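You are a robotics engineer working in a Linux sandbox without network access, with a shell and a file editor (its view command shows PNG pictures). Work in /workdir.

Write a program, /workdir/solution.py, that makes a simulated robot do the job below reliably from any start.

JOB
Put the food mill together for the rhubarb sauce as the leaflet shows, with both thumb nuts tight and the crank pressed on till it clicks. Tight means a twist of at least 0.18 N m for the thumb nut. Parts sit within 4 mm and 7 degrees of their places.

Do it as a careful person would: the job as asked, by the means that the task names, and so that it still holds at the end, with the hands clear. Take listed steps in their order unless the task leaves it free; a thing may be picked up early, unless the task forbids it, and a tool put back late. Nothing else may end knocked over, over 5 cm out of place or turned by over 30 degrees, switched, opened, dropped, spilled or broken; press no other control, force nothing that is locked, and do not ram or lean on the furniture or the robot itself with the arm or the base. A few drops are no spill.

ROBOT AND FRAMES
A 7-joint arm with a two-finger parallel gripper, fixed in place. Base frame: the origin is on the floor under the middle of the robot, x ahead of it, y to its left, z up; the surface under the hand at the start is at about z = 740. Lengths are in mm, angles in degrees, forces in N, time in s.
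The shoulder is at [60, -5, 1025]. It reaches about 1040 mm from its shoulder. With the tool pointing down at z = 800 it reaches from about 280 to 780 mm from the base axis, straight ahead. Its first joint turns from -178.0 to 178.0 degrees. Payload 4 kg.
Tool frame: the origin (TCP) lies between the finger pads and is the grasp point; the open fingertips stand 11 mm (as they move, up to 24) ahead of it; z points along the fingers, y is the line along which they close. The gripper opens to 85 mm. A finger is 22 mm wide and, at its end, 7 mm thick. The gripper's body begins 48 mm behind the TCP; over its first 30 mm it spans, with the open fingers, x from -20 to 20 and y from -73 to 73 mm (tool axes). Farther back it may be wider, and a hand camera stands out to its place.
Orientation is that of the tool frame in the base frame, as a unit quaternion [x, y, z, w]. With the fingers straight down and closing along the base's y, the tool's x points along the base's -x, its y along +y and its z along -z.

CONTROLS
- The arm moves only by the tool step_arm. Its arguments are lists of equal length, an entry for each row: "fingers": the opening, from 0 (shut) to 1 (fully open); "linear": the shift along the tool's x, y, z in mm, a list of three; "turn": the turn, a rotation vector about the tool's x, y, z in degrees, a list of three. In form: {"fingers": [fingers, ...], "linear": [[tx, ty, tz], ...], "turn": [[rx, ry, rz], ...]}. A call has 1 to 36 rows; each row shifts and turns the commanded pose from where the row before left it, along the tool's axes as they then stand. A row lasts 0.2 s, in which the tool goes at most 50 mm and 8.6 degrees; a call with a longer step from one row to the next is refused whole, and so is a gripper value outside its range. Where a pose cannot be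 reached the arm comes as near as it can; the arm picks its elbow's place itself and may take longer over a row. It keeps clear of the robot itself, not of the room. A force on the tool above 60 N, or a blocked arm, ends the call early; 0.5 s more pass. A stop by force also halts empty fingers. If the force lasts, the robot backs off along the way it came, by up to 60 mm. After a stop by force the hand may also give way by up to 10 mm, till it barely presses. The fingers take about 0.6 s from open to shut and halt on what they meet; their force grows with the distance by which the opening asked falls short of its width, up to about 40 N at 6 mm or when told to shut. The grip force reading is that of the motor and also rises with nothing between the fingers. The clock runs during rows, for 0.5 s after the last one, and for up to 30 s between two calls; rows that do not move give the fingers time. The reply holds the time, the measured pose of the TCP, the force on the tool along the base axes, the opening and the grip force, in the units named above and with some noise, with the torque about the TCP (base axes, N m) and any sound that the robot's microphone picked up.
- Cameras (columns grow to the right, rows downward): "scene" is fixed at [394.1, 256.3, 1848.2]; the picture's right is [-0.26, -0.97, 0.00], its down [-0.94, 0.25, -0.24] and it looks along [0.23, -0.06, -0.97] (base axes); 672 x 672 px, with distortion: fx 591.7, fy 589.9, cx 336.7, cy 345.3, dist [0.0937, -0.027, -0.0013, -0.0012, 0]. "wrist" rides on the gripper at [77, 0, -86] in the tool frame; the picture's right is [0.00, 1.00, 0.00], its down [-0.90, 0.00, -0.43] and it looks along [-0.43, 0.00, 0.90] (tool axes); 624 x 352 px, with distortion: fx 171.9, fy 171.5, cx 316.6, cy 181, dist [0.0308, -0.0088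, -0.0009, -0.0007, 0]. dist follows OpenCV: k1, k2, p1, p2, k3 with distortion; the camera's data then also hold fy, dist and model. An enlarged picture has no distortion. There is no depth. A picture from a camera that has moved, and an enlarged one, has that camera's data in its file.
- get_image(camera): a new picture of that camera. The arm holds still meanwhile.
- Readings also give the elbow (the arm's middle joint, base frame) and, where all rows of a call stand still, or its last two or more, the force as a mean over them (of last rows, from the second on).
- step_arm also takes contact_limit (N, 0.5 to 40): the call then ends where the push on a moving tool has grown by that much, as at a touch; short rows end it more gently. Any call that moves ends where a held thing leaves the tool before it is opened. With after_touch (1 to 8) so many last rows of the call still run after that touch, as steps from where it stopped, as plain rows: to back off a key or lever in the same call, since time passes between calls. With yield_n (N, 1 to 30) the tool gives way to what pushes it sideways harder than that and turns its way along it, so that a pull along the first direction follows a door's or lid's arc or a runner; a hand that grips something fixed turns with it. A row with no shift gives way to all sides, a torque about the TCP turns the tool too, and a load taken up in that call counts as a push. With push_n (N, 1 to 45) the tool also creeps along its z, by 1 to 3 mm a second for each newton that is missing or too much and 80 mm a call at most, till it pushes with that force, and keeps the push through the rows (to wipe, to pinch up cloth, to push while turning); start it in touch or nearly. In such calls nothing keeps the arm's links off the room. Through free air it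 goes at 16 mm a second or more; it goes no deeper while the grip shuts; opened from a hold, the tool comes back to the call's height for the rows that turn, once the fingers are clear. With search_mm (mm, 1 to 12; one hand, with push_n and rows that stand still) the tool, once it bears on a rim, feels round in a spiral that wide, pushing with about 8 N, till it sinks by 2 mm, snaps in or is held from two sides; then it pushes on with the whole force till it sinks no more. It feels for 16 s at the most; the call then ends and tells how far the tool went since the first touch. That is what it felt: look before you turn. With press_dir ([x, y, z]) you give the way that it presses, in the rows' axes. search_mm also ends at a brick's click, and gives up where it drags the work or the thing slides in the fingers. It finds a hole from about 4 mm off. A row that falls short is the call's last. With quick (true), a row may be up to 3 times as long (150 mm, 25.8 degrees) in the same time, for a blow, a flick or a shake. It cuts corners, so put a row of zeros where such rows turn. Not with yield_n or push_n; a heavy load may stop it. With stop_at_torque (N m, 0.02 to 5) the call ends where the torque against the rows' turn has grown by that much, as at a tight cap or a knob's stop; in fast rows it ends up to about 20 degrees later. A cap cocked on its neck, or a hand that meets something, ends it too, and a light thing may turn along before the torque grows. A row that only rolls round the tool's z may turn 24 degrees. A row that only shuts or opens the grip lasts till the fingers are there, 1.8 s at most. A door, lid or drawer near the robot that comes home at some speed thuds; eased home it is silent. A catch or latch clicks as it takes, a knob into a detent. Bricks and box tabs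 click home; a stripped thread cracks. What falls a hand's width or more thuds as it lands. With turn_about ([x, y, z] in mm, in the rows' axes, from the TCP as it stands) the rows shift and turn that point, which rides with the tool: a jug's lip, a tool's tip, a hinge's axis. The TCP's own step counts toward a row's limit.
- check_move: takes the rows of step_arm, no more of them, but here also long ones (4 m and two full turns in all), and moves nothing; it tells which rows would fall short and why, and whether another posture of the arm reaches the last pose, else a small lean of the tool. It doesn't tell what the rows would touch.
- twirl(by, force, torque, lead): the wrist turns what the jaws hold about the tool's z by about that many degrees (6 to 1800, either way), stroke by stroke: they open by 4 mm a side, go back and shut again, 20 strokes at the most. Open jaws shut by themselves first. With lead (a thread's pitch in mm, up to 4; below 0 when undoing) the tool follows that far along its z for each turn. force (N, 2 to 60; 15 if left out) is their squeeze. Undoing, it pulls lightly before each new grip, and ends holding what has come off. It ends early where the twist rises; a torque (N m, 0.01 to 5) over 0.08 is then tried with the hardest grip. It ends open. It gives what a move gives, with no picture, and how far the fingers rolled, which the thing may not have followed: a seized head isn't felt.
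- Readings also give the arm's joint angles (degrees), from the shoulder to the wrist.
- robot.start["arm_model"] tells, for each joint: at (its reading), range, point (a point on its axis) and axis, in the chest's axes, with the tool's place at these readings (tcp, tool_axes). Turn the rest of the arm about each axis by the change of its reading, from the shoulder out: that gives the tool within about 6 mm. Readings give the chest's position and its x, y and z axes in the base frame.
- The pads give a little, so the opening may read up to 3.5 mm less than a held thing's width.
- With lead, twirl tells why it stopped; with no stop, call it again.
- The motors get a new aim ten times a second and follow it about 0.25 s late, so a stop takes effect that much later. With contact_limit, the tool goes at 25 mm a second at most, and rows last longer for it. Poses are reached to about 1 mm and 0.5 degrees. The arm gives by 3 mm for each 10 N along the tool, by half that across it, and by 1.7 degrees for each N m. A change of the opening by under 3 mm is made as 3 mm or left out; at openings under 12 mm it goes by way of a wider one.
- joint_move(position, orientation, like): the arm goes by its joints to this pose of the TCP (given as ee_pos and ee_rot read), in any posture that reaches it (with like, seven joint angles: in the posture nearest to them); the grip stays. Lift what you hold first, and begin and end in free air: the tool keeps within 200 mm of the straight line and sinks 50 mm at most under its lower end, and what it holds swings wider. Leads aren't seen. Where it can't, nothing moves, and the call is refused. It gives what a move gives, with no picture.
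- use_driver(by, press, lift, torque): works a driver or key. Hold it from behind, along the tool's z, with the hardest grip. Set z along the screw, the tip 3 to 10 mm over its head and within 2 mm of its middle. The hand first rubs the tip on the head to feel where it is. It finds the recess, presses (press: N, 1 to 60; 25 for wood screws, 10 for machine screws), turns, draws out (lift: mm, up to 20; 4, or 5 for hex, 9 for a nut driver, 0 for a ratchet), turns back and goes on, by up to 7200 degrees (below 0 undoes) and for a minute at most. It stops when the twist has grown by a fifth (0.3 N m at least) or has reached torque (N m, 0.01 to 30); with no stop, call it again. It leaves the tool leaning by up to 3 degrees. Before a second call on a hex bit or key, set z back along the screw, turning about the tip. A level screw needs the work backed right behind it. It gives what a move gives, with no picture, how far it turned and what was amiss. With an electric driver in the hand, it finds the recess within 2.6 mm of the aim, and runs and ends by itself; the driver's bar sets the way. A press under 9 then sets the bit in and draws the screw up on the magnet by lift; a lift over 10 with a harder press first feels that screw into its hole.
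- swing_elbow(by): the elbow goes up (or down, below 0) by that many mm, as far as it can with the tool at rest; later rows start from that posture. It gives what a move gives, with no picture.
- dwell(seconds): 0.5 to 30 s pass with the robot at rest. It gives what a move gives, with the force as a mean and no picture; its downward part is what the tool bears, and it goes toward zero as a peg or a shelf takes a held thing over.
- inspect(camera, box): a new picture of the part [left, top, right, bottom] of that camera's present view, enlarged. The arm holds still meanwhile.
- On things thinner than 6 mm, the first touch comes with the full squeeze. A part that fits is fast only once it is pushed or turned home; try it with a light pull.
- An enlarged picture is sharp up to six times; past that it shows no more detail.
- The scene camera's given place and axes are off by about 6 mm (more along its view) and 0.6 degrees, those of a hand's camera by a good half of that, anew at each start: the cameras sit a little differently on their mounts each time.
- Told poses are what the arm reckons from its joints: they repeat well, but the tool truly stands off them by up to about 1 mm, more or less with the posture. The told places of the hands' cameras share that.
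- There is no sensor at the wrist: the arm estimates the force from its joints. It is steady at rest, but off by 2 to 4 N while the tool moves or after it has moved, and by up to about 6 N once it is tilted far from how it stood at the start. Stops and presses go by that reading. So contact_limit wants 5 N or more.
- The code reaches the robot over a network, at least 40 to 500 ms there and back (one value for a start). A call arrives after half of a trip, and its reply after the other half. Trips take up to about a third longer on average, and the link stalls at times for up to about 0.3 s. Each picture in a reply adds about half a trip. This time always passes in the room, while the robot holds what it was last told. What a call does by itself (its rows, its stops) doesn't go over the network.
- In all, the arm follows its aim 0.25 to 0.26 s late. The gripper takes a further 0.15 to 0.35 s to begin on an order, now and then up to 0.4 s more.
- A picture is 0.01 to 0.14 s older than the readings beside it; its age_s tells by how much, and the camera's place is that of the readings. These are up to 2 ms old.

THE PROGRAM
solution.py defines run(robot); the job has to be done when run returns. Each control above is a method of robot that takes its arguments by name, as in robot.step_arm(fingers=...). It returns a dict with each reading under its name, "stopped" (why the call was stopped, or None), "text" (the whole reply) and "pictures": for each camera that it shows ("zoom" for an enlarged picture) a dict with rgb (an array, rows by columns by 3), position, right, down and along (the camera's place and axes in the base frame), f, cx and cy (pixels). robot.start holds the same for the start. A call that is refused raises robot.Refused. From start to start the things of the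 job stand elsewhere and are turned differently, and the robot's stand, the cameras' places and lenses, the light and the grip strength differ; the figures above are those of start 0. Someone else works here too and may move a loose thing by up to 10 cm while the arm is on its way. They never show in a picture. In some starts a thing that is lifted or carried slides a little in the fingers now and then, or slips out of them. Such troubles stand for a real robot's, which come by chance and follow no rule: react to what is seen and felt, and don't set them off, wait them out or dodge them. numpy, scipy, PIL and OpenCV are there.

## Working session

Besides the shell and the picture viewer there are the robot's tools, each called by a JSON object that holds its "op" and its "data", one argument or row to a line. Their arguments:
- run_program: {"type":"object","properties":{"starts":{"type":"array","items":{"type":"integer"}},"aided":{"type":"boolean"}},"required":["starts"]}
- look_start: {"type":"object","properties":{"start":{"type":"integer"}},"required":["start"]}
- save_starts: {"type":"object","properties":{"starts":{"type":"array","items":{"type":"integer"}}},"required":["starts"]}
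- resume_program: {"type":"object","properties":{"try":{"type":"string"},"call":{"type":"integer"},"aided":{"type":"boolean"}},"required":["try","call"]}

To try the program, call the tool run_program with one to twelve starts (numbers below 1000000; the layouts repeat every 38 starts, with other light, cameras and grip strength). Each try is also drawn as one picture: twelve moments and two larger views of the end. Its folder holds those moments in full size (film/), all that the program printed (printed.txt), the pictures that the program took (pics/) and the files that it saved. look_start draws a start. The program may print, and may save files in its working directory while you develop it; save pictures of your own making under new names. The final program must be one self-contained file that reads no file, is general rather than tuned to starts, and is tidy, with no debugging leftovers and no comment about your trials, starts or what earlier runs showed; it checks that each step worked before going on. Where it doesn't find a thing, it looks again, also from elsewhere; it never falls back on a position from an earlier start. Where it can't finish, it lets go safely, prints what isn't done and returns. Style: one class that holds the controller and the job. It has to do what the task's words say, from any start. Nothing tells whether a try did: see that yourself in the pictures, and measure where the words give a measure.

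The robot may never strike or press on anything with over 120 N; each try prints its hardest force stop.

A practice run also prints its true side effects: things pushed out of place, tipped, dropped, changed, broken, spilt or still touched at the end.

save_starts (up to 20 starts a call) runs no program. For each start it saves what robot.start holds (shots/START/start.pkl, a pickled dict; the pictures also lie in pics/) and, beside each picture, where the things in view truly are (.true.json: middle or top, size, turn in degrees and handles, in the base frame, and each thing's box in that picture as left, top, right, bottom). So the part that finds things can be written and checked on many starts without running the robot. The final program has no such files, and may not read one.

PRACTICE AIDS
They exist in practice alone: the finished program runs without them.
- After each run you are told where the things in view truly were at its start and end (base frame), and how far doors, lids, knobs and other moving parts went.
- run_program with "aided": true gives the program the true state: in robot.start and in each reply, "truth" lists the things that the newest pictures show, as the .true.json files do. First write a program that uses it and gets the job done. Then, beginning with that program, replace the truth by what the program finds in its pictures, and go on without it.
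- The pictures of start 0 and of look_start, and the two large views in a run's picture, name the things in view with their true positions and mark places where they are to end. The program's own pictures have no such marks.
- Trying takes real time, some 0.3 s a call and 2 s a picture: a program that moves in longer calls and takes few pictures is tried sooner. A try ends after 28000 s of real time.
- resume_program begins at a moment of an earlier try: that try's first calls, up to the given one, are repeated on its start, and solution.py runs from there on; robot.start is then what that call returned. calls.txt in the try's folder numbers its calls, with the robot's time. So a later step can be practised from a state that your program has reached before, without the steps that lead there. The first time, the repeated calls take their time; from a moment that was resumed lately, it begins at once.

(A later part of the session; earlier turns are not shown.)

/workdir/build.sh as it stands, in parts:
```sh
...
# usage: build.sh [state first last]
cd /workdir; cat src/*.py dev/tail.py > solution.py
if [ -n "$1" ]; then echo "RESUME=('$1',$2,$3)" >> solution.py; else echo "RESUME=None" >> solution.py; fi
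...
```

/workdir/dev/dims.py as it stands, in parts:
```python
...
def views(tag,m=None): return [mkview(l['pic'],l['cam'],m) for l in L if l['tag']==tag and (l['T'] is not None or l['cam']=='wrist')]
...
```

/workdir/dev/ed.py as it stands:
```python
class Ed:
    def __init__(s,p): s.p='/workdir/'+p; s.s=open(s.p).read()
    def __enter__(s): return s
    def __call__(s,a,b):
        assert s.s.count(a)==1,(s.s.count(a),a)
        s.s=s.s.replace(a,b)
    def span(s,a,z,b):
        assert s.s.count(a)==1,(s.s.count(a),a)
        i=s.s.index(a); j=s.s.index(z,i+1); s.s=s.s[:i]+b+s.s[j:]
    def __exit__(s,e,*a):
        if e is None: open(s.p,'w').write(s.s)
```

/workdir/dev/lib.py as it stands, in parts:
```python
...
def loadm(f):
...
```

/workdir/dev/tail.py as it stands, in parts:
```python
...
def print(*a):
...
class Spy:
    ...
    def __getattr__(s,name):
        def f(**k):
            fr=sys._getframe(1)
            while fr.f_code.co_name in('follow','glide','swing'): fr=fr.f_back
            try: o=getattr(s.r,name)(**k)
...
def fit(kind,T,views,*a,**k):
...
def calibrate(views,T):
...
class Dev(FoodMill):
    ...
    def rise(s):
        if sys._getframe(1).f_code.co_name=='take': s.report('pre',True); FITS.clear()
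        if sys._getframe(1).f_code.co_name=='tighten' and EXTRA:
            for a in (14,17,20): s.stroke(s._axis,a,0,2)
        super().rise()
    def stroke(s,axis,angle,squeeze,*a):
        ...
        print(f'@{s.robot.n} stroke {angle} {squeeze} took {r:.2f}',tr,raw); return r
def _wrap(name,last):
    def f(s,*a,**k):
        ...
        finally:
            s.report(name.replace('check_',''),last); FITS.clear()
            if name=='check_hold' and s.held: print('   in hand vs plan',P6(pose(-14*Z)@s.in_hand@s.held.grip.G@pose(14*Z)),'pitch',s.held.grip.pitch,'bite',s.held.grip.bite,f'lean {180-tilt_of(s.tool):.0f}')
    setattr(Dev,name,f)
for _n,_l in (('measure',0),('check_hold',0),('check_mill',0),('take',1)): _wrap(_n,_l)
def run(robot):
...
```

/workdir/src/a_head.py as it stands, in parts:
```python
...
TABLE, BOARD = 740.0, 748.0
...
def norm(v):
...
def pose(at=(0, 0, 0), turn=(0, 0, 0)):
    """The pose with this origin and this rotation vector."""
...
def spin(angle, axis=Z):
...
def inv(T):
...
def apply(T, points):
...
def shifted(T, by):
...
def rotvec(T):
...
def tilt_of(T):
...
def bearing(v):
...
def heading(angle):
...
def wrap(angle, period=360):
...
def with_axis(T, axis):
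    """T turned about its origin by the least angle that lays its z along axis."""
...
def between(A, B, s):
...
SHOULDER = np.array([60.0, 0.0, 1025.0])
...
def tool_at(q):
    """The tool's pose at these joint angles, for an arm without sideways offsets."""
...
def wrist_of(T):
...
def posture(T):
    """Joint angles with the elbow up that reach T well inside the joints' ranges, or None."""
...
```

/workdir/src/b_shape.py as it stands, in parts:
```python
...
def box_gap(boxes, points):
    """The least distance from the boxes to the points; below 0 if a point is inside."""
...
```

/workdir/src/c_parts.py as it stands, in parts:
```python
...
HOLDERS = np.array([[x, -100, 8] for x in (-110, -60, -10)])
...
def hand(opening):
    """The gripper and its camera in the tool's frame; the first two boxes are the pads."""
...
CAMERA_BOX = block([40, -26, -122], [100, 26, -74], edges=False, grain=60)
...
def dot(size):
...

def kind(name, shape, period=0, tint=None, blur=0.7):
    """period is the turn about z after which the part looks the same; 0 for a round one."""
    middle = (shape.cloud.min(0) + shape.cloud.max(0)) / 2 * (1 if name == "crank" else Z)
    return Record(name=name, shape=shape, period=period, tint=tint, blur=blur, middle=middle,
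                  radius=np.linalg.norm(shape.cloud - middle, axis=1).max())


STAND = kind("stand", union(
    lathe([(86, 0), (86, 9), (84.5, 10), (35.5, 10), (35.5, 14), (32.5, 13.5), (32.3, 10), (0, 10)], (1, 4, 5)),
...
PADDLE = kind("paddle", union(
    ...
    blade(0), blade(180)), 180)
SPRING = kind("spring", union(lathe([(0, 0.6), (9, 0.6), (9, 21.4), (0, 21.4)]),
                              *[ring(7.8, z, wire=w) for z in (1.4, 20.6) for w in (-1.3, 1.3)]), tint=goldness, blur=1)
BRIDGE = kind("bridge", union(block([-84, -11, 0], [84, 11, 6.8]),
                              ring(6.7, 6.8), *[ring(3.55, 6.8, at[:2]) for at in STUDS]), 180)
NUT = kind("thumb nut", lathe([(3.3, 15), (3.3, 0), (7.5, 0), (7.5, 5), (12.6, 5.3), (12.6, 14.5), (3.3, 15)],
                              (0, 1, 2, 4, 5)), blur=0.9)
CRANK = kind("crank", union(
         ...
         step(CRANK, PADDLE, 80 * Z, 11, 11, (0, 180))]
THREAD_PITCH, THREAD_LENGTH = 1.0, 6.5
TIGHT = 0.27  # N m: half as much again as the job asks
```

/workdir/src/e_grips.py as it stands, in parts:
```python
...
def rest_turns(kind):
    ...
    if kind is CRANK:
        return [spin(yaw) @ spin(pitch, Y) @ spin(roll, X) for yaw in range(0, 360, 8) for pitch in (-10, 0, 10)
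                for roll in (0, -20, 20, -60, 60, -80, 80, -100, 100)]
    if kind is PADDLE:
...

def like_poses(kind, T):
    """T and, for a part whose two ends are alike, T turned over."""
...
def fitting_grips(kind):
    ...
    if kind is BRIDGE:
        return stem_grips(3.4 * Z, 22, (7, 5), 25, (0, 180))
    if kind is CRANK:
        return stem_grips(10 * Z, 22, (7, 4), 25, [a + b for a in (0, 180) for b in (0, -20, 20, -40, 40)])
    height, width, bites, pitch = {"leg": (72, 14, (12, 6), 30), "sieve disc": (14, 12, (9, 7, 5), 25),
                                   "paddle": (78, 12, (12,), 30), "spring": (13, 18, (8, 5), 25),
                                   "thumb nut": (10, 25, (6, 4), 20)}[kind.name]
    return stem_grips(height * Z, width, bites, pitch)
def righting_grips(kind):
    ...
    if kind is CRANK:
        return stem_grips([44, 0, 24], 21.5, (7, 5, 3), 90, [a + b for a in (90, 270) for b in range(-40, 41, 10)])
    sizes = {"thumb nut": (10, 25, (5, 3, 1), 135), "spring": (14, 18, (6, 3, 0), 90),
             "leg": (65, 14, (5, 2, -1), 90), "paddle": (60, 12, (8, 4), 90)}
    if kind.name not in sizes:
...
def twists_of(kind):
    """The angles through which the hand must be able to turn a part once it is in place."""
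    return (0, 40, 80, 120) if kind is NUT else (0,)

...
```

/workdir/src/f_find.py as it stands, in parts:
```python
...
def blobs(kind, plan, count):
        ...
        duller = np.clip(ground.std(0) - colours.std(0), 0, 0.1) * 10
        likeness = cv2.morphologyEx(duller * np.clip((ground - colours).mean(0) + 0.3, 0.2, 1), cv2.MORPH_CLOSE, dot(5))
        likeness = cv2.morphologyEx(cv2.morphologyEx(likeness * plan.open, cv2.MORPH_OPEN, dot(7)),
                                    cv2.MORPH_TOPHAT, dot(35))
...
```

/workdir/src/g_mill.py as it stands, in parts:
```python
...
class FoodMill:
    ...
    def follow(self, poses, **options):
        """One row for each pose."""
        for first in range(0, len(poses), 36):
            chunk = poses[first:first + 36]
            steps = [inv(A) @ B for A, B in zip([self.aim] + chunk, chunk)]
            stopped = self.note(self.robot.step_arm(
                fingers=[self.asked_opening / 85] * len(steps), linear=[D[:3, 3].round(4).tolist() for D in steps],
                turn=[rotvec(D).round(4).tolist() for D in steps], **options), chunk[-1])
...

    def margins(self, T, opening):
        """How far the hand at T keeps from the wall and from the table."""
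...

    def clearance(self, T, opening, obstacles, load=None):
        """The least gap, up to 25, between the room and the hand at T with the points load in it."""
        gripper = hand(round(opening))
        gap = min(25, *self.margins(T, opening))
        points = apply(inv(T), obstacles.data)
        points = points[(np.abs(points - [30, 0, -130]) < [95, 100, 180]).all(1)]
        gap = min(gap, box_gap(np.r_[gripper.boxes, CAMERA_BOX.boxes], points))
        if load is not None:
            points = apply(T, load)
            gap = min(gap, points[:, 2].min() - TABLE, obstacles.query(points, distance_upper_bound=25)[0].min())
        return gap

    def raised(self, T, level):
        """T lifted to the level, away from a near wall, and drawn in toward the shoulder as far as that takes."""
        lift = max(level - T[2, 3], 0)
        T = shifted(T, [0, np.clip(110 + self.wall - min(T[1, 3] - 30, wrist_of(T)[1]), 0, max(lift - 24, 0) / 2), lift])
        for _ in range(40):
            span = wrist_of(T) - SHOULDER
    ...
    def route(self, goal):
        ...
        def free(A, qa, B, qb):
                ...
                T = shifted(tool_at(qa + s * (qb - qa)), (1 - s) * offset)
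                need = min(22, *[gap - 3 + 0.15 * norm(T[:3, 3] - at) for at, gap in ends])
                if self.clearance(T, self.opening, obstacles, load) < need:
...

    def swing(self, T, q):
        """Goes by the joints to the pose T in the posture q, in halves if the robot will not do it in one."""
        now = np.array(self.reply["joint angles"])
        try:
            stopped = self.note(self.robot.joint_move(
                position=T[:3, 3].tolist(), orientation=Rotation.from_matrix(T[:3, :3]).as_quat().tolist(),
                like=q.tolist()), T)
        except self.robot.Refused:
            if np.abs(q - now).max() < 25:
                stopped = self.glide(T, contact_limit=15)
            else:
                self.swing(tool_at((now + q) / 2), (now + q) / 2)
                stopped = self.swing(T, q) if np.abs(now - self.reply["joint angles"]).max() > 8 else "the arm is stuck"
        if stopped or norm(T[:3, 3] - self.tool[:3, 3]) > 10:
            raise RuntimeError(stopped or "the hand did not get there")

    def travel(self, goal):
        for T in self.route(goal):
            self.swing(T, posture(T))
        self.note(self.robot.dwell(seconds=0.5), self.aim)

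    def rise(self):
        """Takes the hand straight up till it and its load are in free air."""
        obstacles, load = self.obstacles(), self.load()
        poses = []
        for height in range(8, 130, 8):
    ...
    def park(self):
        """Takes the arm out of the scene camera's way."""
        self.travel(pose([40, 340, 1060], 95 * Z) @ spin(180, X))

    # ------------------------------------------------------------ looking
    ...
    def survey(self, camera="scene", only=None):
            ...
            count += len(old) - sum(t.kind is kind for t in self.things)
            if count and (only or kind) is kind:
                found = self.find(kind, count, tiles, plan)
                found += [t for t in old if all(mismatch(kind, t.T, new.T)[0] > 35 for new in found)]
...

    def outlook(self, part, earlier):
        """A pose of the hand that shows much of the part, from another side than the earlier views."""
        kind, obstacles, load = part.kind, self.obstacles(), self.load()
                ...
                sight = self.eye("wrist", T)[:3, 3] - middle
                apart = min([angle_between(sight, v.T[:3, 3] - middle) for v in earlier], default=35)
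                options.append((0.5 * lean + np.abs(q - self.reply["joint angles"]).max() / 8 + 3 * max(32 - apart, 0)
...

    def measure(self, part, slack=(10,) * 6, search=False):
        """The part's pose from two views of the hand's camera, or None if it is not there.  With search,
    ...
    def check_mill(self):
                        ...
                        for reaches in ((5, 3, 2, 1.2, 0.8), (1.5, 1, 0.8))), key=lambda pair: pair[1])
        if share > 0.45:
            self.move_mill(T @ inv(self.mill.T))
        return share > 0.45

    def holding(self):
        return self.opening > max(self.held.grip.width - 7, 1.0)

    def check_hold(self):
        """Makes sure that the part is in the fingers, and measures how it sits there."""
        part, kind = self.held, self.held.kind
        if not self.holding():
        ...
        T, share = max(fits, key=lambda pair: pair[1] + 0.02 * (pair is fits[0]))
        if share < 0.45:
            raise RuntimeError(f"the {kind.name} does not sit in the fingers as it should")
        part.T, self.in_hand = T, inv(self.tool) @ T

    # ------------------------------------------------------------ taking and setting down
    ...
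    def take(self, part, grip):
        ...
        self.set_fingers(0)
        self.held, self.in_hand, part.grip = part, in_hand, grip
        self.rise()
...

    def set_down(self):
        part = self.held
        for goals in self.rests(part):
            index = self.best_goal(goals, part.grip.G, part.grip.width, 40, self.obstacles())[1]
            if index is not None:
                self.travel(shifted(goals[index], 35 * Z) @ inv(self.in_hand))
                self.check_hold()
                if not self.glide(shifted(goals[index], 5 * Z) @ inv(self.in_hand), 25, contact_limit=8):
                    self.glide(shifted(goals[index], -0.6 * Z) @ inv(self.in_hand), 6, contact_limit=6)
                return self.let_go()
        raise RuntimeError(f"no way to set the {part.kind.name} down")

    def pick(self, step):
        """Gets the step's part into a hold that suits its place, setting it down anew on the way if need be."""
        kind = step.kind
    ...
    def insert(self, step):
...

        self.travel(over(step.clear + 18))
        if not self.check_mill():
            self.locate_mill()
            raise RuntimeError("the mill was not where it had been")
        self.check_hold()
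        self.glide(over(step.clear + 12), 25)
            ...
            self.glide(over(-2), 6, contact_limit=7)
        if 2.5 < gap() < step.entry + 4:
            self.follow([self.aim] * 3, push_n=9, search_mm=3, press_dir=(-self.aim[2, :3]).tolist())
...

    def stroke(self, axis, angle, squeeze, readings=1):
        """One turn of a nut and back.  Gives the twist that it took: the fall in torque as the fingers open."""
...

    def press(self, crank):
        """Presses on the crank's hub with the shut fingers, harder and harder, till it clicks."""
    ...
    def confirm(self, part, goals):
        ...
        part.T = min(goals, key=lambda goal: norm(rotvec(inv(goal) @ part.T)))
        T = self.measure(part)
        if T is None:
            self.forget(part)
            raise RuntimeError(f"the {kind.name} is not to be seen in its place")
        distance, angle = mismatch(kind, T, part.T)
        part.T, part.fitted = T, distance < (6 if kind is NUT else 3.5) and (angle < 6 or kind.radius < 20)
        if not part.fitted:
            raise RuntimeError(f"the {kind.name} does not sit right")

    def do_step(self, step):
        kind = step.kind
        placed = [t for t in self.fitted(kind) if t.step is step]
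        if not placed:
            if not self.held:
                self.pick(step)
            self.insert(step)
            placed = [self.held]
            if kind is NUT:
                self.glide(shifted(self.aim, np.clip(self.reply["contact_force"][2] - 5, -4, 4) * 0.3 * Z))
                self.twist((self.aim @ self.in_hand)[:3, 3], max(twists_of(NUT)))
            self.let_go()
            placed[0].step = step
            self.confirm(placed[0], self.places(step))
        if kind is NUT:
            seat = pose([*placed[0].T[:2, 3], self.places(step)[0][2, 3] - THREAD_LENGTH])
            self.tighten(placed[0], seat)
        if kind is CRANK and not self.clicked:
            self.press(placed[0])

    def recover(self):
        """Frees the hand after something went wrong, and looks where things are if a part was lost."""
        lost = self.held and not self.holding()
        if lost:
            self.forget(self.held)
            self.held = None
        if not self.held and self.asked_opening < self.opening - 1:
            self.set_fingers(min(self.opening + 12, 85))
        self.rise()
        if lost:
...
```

```bash
cd /workdir && python - <<'EOF'
exec(open('/workdir/dev/ed.py').read())
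with Ed('src/c_parts.py') as e:
    e('''def kind(name, shape, period=0, tint=None, blur=0.7):
    """period is the turn about z after which the part looks the same; 0 for a round one."""''',
'''def kind(name, shape, period=0, tint=None, blur=0.7, proof=0.63):
    """period is the turn about z after which the part looks the same, 0 for a round one; proof is the share
    of its contour that has to lie within blur of an edge for the part to count as seen."""''')
    e("blur=blur, middle=middle,","blur=blur, proof=proof, middle=middle,")
    e('''for w in (-1.3, 1.3)]), tint=goldness, blur=1)''','''for w in (-1.3, 1.3)]),
              tint=goldness, blur=1, proof=0.52)''')
    e("(0, 1, 2, 4, 5)), blur=0.9)","(0, 1, 2, 4, 5)), blur=0.9, proof=0.7)")
    e('''THREAD_PITCH, THREAD_LENGTH = 1.0, 6.5
TIGHT = 0.27  # N m: half as much again as the job asks
''','''THREAD_PITCH, THREAD_TURNS = 1.0, 6
SEATED, TIGHT = 0.1, 0.3  # N m; the job asks for 0.18
''')
with Ed('src/e_grips.py') as e:
    e('''        return [spin(yaw) @ spin(pitch, Y) @ spin(roll, X) for yaw in range(0, 360, 8) for pitch in (-10, 0, 10)
                for roll in (0, -20, 20, -60, 60, -80, 80, -100, 100)]''',
'''        return [spin(yaw) @ spin(pitch - 17 * (roll == 180), Y) @ spin(roll, X) for yaw in range(0, 360, 8)
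                for pitch in (-10, 0, 10) for roll in (0, -20, 20, -60, 60, -80, 80, -100, 100, 180)]''')
    e('''def like_poses''','''def all_turns(kind):
    """Every way in which a part may have come to lie after a fall."""
    return [lean @ spin(yaw) for lean in leanings(180, 14 if kind.period else 7)
            for yaw in range(0, kind.period or 1, 18)]


def like_poses''')
    e('''        return stem_grips(3.4 * Z, 22, (7, 5), 25, (0, 180))''','''        return stem_grips(3.4 * Z, 22, (7, 5, 1.8), 25, (0, 180))''')
    e('''{"leg": (72, 14, (12, 6), 30)''','''{"leg": (72, 14, (12, 6), 50)''')
    e('''"thumb nut": (10, 25, (6, 4), 20)}''','''"thumb nut": (10, 25, (6, 4, 2), 40)}''')
    e('''(7, 5, 3), 90, [a''','''(7, 5, 3), 180, [a''')
    e('''(10, 25, (5, 3, 1), 135)''','''(10, 25, (5, 3, 1), 180)''')
    e('''"paddle": (60, 12, (8, 4), 90)}''','''"paddle": (60, 12, (8, 4), 130)}''')
    e("(0, 40, 80, 120) if","(0, 30, 60, 90) if")
with Ed('src/f_find.py') as e:
    e('''        likeness = cv2.morphologyEx(duller * np.clip((ground - colours).mean(0) + 0.3, 0.2, 1), cv2.MORPH_CLOSE, dot(5))
''','''        darker = np.clip((ground - colours).mean(0), -0.1, 0.7)
        likeness = cv2.morphologyEx(np.maximum(duller * (darker + 0.3), darker - 0.3), cv2.MORPH_CLOSE, dot(5))
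''')
with Ed('src/g_mill.py') as e:
    e('''        """One row for each pose."""
        for first in range(0, len(poses), 36):
            chunk = poses[first:first + 36]
            steps = [inv(A) @ B for A, B in zip([self.aim] + chunk, chunk)]
''','''        """One row for each pose."""
        pivot = pose(options.get("turn_about", (0, 0, 0)))
        for first in range(0, len(poses), 36):
            chunk = poses[first:first + 36]
            steps = [inv(A @ pivot) @ B @ pivot for A, B in zip([self.aim] + chunk, chunk)]
''')
    e.span('    def margins(','    def raised(','''    def clearance(self, T, opening, obstacles, load=None):
        """The least gap, up to 35, between the room and the hand at T with the points load in it."""
        gripper = hand(round(opening))
        corners = np.r_[apply(T, np.r_[gripper.cloud, CAMERA_BOX.cloud]), [wrist_of(T) - 70 * Y]]
        points = apply(inv(T), obstacles.data)
        points = points[(np.abs(points - [30, 0, -130]) < [105, 110, 190]).all(1)]
        gap = min(35, *corners.min(0)[1:] - [self.wall, TABLE], box_gap(np.r_[gripper.boxes, CAMERA_BOX.boxes], points))
        if load is not None:
            points = apply(T, load)
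            gap = min(gap, points[:, 2].min() - TABLE, obstacles.query(points, distance_upper_bound=35)[0].min())
        return gap

''')
    e('''        T = shifted(T, [0, np.clip(110 + self.wall - min(T[1, 3] - 30, wrist_of(T)[1]), 0, max(lift - 24, 0) / 2), lift])
''','''        room = min(T[1, 3] - 30, wrist_of(T)[1]) - self.wall
        T = shifted(T, [0, np.clip(110 - room, 0, max(lift - 24, 0) / 2), lift])
''')
    e("need = min(22, ","need = min(25 if self.held else 33, ")
    e.span('    def swing(','    def travel(','''    def swing(self, T, q):
        """Goes by the joints to the pose T in the posture q, in halves where the way bends much or is refused.
        A part is carried slowly, row by row."""
        now = np.array(self.reply["joint angles"])
        A, half, B = (tool_at(now + s * (q - now)) for s in (0, 0.5, 1))
        if norm((half - (A + B) / 2)[:3, 3]) > 40 or self.held and np.abs(q - now).max() > 90:
            self.swing(half, (now + q) / 2)
            return self.swing(T, q)
        rows = int(max(norm((B - A)[:3, 3]) / 16, np.abs(q - now).sum() / 8))
        if self.held and rows > 1:
            errors = inv(A) @ self.aim, inv(B) @ T
            poses = [tool_at(now + s * (q - now)) @ between(*errors, s) for s in np.linspace(0, 1, rows + 2)[1:]]
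            if stopped := self.follow(poses):
                raise RuntimeError(stopped)
        try:
            stopped = self.note(self.robot.joint_move(
                position=T[:3, 3].tolist(), orientation=Rotation.from_matrix(T[:3, :3]).as_quat().tolist(),
                like=q.tolist()), T)
        except self.robot.Refused:
            stopped = self.glide(T, contact_limit=15)
        left = np.abs(q - self.reply["joint angles"]).max()
        if stopped or norm(T[:3, 3] - self.tool[:3, 3]) > 10 or left > max(40, 0.8 * np.abs(q - now).max()):
            raise RuntimeError(stopped or "the arm did not get there")

''')
    e('''        self.travel(pose([40, 340, 1060], 95 * Z) @ spin(180, X))
''','''        high = self.raised(self.tool, 1000)
        if self.tool[2, 3] < 980 and posture(high) is not None:
            self.travel(high)
        self.travel(pose([40, 340, 1060], 95 * Z) @ spin(180, X))
''')
    e('''            if count and (only or kind) is kind:
''','''            for pan_board in self.loose(PAN_BOARD) if kind is NUT else ():
                strike_out(plan, apply(pan_board.T, HOLDERS + 10 * Z), 10)
            if count and (only or kind) is kind:
''')
    e('''    def outlook(self, part, earlier):
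        """A pose of the hand that shows much of the part, from another side than the earlier views."""''',
'''    def outlook(self, part):
        """A pose of the hand that shows much of the part, from another side than its views so far."""''')
    e("for v in earlier]","for v in part.views]")
    e.span('    def measure(','    def holding(','''    def look_at(self, *parts):
        """Takes two views of each of the parts, which stand close together, with the hand's camera."""
        for part in parts:
            part.views = []
        for _ in range(2):
            self.travel(self.outlook(parts[0]))
            for part in parts:
                part.views.append(self.view_of(part))

    def measure(self, part, slack=(10,) * 6, search=False):
        """The part's pose in its views, or None if it is not there.  With search, every way in which it
        may lie is tried."""
        kind, middle = part.kind, apply(part.T, part.kind.middle)

        def best_of(guesses):
            return max((fit(kind, T, part.views, slack, reaches) for T in guesses
                        for reaches in ((6, 5, 4, 3, 2, 1.2, 0.8), (2, 1.5, 1, 0.8))), key=lambda pair: pair[1])

        T, share = best_of([part.T])
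        for turns, enough in ((rest_turns, 0.75 if kind.radius > 20 else 1), (all_turns, kind.proof * (not part.fitted))):
            if search and share < enough:
                T, share = best_of([T] + [guess for view in part.views
                                          for guess, _ in recognise(kind, view, middle, turns(kind), 14)])
        if tilt_of(T) < (7 if kind.radius < 20 else 1.5):
            T = with_axis(T @ pose(kind.middle), Z) @ pose(-kind.middle)
        return T if share > kind.proof else None

    def locate(self, kind):
        for _ in range(3):
            part = self.spot(kind)
            self.look_at(part)
            T = self.measure(part, search=True)
            self.forget(part)
            if T is not None:
                part.T = T
                self.things.append(part)
                return part
            self.refuted.append(part)
            self.survey()
        raise RuntimeError(f"the {kind.name} is not where it seems to be")

    def locate_mill(self):
        """Measures where the mill stands, and the paddle in it, which has some play."""
        for _ in range(3):
            if self.fitted(STAND):
                mill = self.mill
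                self.look_at(mill, *self.fitted(PADDLE))
                T = self.measure(mill, (10, 10, 1, 0.02, 0.02, 5), True)
                if T is not None:
                    turn = wrap(rotvec(inv(mill.T) @ T)[2], mill.kind.period)
                    self.move_mill(with_axis(pose(T[:3, 3], rotvec(mill.T)), Z) @ spin(turn) @ inv(mill.T))
                    for paddle in self.fitted(PADDLE):
                        if (T := self.measure(paddle, (2, 2, 0.1, 0.02, 0.02, 10))) is not None:
                            paddle.T = T
                    return
            self.survey()
        raise RuntimeError("the mill is not to be seen on its stand")

    def calibrate_cameras(self):
        """Works out how the cameras sit on their mounts, with the sieve's holes as the target."""
        self.survey()
        disc = self.spot(DISC)
        sightings, obstacles = [(self.view_of(disc, "scene"), disc.T)], self.obstacles()
        for roll, lean, at in ((135, 0, (20, 0, 200)), (70, 30, (40, 0, 130)), (45, 0, (20, 30, 100)),
                               (-45, 0, (20, 0, 90)), (-70, 30, (40, 0, 130)), (-135, 0, (20, -50, 160))):
            middle = apply(disc.T, DISC.middle)
            poses = [pose(middle, bearing(middle - SHOULDER) * Z) @ spin(-lean - more, Y) @ spin(roll) @ spin(180, X)
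                     @ pose(-back * Z - at) for back in (0, 40) for more in (0, -10, 10, 20, 30)]
            poses = [T for T in poses if posture(T) is not None and self.clearance(T, self.opening, obstacles) > 30]
            if poses:
                self.travel(poses[0])
                leeway = 70 if len(sightings) == 1 else 25
                view = self.view_of(disc, margin=leeway)
                T, share = recognise(DISC, view, middle, rest_turns(DISC), leeway)[0]
                if len(sightings) == 1:
                    if share < 0.55:
                        self.refuted.append(disc)
                        raise RuntimeError("the sieve disc is not where it seems to be")
                    offset = (T - disc.T)[:3, 3] * [1, 1, 0]
                    for thing in self.things:
                        thing.T = shifted(thing.T, offset)
                    obstacles = self.obstacles()
                sightings.append((view, T))
        corrections = calibrate(sightings, disc.T)
        if corrections is None:
            raise RuntimeError("the views of the sieve disc do not agree")
        self.park()
        self.corrections, self.things = corrections, []

    def check_mill(self):
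        """Looks from where the hand is whether the mill still stands where it stood."""
        mill, view = self.mill, self.view_of(self.mill)
        view.doubt = 0.01
        T, share = max((fit(mill.kind, mill.T, [view], (5, 5, 0.01, 0.001, 0.001, 3), reaches)
                        for reaches in ((5, 3, 2, 1.2, 0.8), (1.5, 1, 0.8))), key=lambda pair: pair[1])
        return share > 0.4 and max(mismatch(mill.kind, T, mill.T)) < 2.5

''')
    e('''        if share < 0.45:
            raise RuntimeError(f"the {kind.name} is no longer''','''        if share < kind.proof - 0.1:
            raise RuntimeError(f"the {kind.name} is no longer''')
    e.span('    def set_down(','    def pick(','''    def set_down(self):
        """Leaves the held part on a board; by feel alone if it cannot be seen how it sits in the fingers."""
        part = self.held
        for goals in self.rests(part):
            index = self.best_goal(goals, part.grip.G, part.grip.width, 40, self.obstacles())[1]
            if index is not None:
                self.travel(shifted(goals[index], 35 * Z) @ inv(self.in_hand))
                for height, speed in ((5, 25), (-0.6, 6)) if self.see_hold() else ((0, 10),):
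                    if self.glide(shifted(goals[index], height * Z) @ inv(self.in_hand), speed, contact_limit=7):
                        break
                return self.let_go()
        raise RuntimeError(f"no way to set the {part.kind.name} down")

''')
    e('''    def check_hold(self):
        """Makes sure that the part is in the fingers, and measures how it sits there."""''',
'''    def see_hold(self):
        """Makes sure that the part is in the fingers, and measures how it sits there; tells whether it could."""''')
    e('''        if share < 0.45:
            raise RuntimeError(f"the {kind.name} does not sit in the fingers as it should")
        part.T, self.in_hand = T, inv(self.tool) @ T
''','''        if share > 0.45:
            part.T, self.in_hand = T, inv(self.tool) @ T
        return share > 0.45

    def check_hold(self):
        if not self.see_hold():
            name = self.held.kind.name
            self.set_down()
            raise RuntimeError(f"the {name} did not sit in the fingers as it should")
''')
    e('''        self.travel(over(step.clear + 18))
        if not self.check_mill():
            self.locate_mill()
            raise RuntimeError("the mill was not where it had been")
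''','''        self.travel(over(step.clear + 18))
        if not self.check_mill():
            self.locate_mill()
            self.travel(over(step.clear + 18))
''')
    e.span('''        if 2.5 < gap() < step.entry + 4:''','    def press(','''        for aside in [0 * X] + [r * heading(a) for r in (1.2, 2.4) for a in (0, 180, 60, 240, 120, 300)]:
            if not 2.5 < gap() < step.entry + 5 or not self.holding():
                break
            self.follow([over(gap() + 1.5), shifted(over(gap() + 2), aside)])
            self.glide(shifted(over(-2), aside), 6, contact_limit=8)
        if gap() > 2.5 or not self.holding():
            raise RuntimeError(f"the {kind.name} did not go in")

    def twist(self, axis, angle):
        """Turns the hand clockwise about the upright through the point axis, following the thread;
        gives the angle that it came to."""
        start, turns = self.aim, np.linspace(0, angle, int(abs(angle) / 8.4) + 2)[1:]
        self.follow([pose(axis - THREAD_PITCH * a / 360 * Z, -a * Z) @ pose(-axis) @ start for a in turns],
                    turn_about=apply(inv(start), axis).round(3).tolist())
        return -rotvec(self.aim @ inv(start))[2]

    def stroke(self, nut, start, angle):
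        """One turn of a nut and back.  Gives the twist that it took: the fall in torque as the fingers open."""
        def torque():
            lever = np.cross(axis - self.reply["ee_pos"], self.reply["contact_force"]) / 1000
            return self.reply["ft_torque"][2] - lever[2]

        axis = nut.T[:3, 3]
        if norm((self.tool - start)[:2, 3]) > 0.9 or not np.allclose(self.aim, start, atol=0.01):
            self.swing(start, posture(start))
        self.set_fingers(21 if angle > 45 else 0)
        if self.opening < 22.6 and self.reply["gripper_force"] < 5 or self.opening < 18:
            raise RuntimeError("the thumb nut is not between the fingers")
        angle = self.twist(axis, angle)
        nut.turned += angle
        loaded = torque()
        self.set_fingers(37)
        taken = loaded - torque()
        self.twist(axis, -angle)
        return taken

    def plan_strokes(self, nut):
        """The pose from which the hand turns the nut, and how far it can turn from there."""
        obstacles, goals = self.obstacles(nut), [nut.T @ spin(yaw) for yaw in range(0, 360, 15)]
        for sweep in (120, 90, 60):
            plans = [(*self.best_goal(goals, g.G, 25, 30, obstacles, range(0, sweep + 1, 30)), g)
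                     for g in stem_grips(10 * Z, 25, (5, 2), 40, [0])]
            _, index, grip = min(plans, key=lambda plan: plan[0] + plan[2].cost)
            if index is not None:
                return goals[index] @ grip.G, sweep
        raise RuntimeError("no way to turn the thumb nut")

    def tighten(self, nut, level):
        """Runs the nut down to the level in long strokes, then goes on in short ones till it takes the full twist."""
        nut.T = pose([*nut.T[:2, 3], level])
        start, sweep = self.plan_strokes(nut)
        self.set_fingers(37)
        self.travel(shifted(start, 30 * Z))
        if self.glide(start, 25, contact_limit=9):
            raise RuntimeError("the fingers met something on their way to the thumb nut")
        taken, hard = 0, 0
        for _ in range(THREAD_TURNS * 360 // sweep + 30):
            left = THREAD_TURNS * 360 - nut.turned
            taken = self.stroke(nut, start, min(14 + 4 * hard, 40) if taken > SEATED else np.clip(left, 30, sweep))
            hard += taken > SEATED and left < sweep
            if taken > TIGHT - 0.01 * np.clip(hard - 3, 0, 6):
                return self.rise()
        raise RuntimeError("the thumb nut does not come tight")

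''')
    e('''        T = self.measure(part)
        if T is None:
            self.forget(part)
            raise RuntimeError(f"the {kind.name} is not to be seen in its place")
        distance, angle = mismatch(kind, T, part.T)
        part.T, part.fitted = T, distance < (6 if kind is NUT else 3.5) and (angle < 6 or kind.radius < 20)
''','''        self.look_at(part)
        T = self.measure(part)
        if T is None and (T := self.measure(part, search=True)) is None:
            self.forget(part)
            raise RuntimeError(f"the {kind.name} is not to be seen in its place")
        distance, angle = mismatch(kind, T, part.T)
        if kind is NUT:
            distance = norm((T - part.T)[:2, 3]) - 2
        part.T, part.fitted = T, distance < 3.8 and angle < (6.5 if kind.radius > 20 else 20)
''')
    e.span('    def do_step(','    def recover(','''    def do_step(self, step):
        kind = step.kind
        if self.held and self.held.tries > 1:
            self.set_down()
        self.locate_mill()
        part = next((t for t in self.fitted(kind) if t.step is step), None)
        if not part:
            if not self.held:
                self.pick(step)
            part = self.held
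            part.step, part.tries, part.turned = step, part.tries + 1, 0
            self.insert(step)
            if kind is NUT:
                self.glide(shifted(self.aim, np.clip(self.reply["contact_force"][2] - 5, -4, 4) * 0.3 * Z))
                part.turned = self.twist((self.aim @ self.in_hand)[:3, 3], max(twists_of(NUT)))
            self.let_go()
        sunk = THREAD_PITCH * min(part.turned / 360, THREAD_TURNS)
        self.confirm(part, [shifted(T, -sunk * Z) for T in self.places(step)])
        if kind is NUT:
            level = self.places(step)[0][2, 3] - THREAD_PITCH * THREAD_TURNS - 0.5
            self.tighten(part, level)
            self.confirm(part, [part.T])
            if part.T[2, 3] > level + 2:
                part.turned = 360 * (THREAD_TURNS - (part.T[2, 3] - level - 1) / THREAD_PITCH)
                raise RuntimeError("the thumb nut is not down on the bridge")
        if kind is CRANK and not self.clicked:
            self.press(part)

''')
    e("self.held, self.in_hand, part.grip = part, in_hand, grip","self.held, self.in_hand, part.grip, part.tries = part, in_hand, grip, 0")
with Ed('dev/tail.py') as e:
    e('''        if sys._getframe(1).f_code.co_name=='tighten' and EXTRA:
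            for a in (14,17,20): s.stroke(s._axis,a,0,2)
''','')
    e.span('    def stroke(','def _wrap','''    def stroke(s,nut,start,angle):
        s.robot.tq=[]
        r=super().stroke(nut,start,angle); tr=''; raw=' '.join(f"{t:.2f}" for n,t,q in s.robot.tq[-4:])
        if r>.1 and s.robot.truth:
            s.robot.inspect(camera='wrist',box=[200,100,420,300]); tr=[(t['centre'],t['yaw']) for t in s.robot.truth if 'bridge' in t['name'] or 'nut' in t['name'] and norm(nut.T[:3,3]-t['centre'])<30]
        print(f'@{s.robot.n} stroke {angle:.0f} total {nut.turned:.0f} took {r:.2f} lean {180-tilt_of(start):.0f}',tr,raw); return r
''')
    e("name.replace('check_','')","name.split('_')[-1]")
    e("name=='check_hold'","name=='see_hold'")
    e("('check_hold',0)","('see_hold',0)")
    e("'follow','glide','swing'","'follow','glide'")
EOF
./build.sh; cat > dev/plantest.py <<'EOF'
exec(open('/workdir/dev/lib.py').read())
def show(g,part): return g and f'pitch {g.pitch} bite {g.bite} lean {180-tilt_of(part.T@g.G):.0f}'
def chain(s,step,part):
    kind=step.kind; out=[]
    for _ in range(4):
        t=time.time(); g=s.plan_hold(part,fitting_grips(kind),s.places(step),step.clear+20,twists_of(kind))
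        if g: return out+[f'FIT {show(g,part)} {time.time()-t:.0f}s']
        for goals in s.rests(part):
            g=s.plan_hold(part,righting_grips(kind),goals,40)
            if g: break
        if not g: return out+[f'NONE {time.time()-t:.0f}s']
        txt=show(g,part)
        for goals in s.rests(part):
            i=s.best_goal(goals,g.G,g.width,40,s.obstacles(part))[1]
            if i is not None: break
        part.T=goals[i]; out.append(f'{txt} -> t{tilt_of(part.T):.0f} {part.T[:2,3].round()} {time.time()-t:.0f}s')
    return out+['LOOP']
if __name__=='__main__':
  for a in sys.argv[1:]:
    f,k=a.split(':'); s=loadm(f); step=STEPS[int(k)]
    for part in s.loose(step.kind):
        print(a,part.T[:3,3].round(),round(tilt_of(part.T)),chain(s,step,part),flush=True); s.forget(part)
    if step.kind is NUT:
        t=time.time(); st,sw=s.plan_strokes(Record(T=shifted(s.places(step)[0],-6.5*Z))); print('strokes',st[:3,3],180-tilt_of(st),sw,time.time()-t)
EOF
python dev/plantest.py 016_start38/state_426.pkl:9 016_start48/state_422.pkl:9 > /tmp/a.txt 2>&1 & python dev/plantest.py 016_start39/state_369.pkl:9 016_start43/state_1147.pkl:11; wait; cat /tmp/a.txt; ls runs/016_start{38,48,39}/state_[34][0-9][0-9]*
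```

```text
Traceback (most recent call last):
  File "/workdir/dev/plantest.py", line 20, in <module>
    f,k=a.split(':'); s=loadm(f); step=STEPS[int(k)]
                        ~~~~~^^^
  File "<string>", line 29, in loadm
FileNotFoundError: [Errno 2] No such file or directory: '/workdir/runs/016_start38/state_426.pkl'
runs/016_start38/state_309.pkl
runs/016_start38/state_342.pkl
runs/016_start38/state_427.pkl
runs/016_start39/state_300.pkl
runs/016_start39/state_333.pkl
runs/016_start39/state_363.pkl
runs/016_start39/state_370.pkl
runs/016_start39/state_377.pkl
runs/016_start39/state_384.pkl
runs/016_start39/state_391.pkl
runs/016_start48/state_307.pkl
runs/016_start48/state_338.pkl
runs/016_start48/state_423.pklTraceback (most recent call last):
  File "/workdir/dev/plantest.py", line 20, in <module>
    f,k=a.split(':'); s=loadm(f); step=STEPS[int(k)]
                        ~~~~~^^^
  File "<string>", line 29, in loadm
FileNotFoundError: [Errno 2] No such file or directory: '/workdir/runs/016_start39/state_369.pkl'
```

```bash
cd /workdir && wc -l src/*.py dev/*.py && ls runs/016_start38 | head -40
```

```text
   142 src/a_head.py
   108 src/b_shape.py
   139 src/c_parts.py
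   225 src/d_vision.py
    98 src/e_grips.py
   114 src/f_find.py
   800 src/g_mill.py
    19 dev/aided.py
    62 dev/collect.py
    33 dev/dims.py
    32 dev/dims2.py
    43 dev/dots.py
    11 dev/ed.py
    32 dev/exp1.py
    16 dev/exp2.py
     8 dev/exp3.py
    18 dev/findtest.py
    41 dev/lib.py
    24 dev/plantest.py
    34 dev/rz.py
    17 dev/stats.py
   106 dev/tail.py
  2122 total
calls.txt
film
film.png
log.txt
pics
printed.txt
solution.py
state_121.pkl
state_152.pkl
state_183.pkl
state_214.pkl
state_246.pkl
state_277.pkl
state_309.pkl
state_342.pkl
state_427.pkl
state_512.pkl
state_597.pkl
state_61.pkl
state_682.pkl
state_767.pkl
state_92.pkl
v
```

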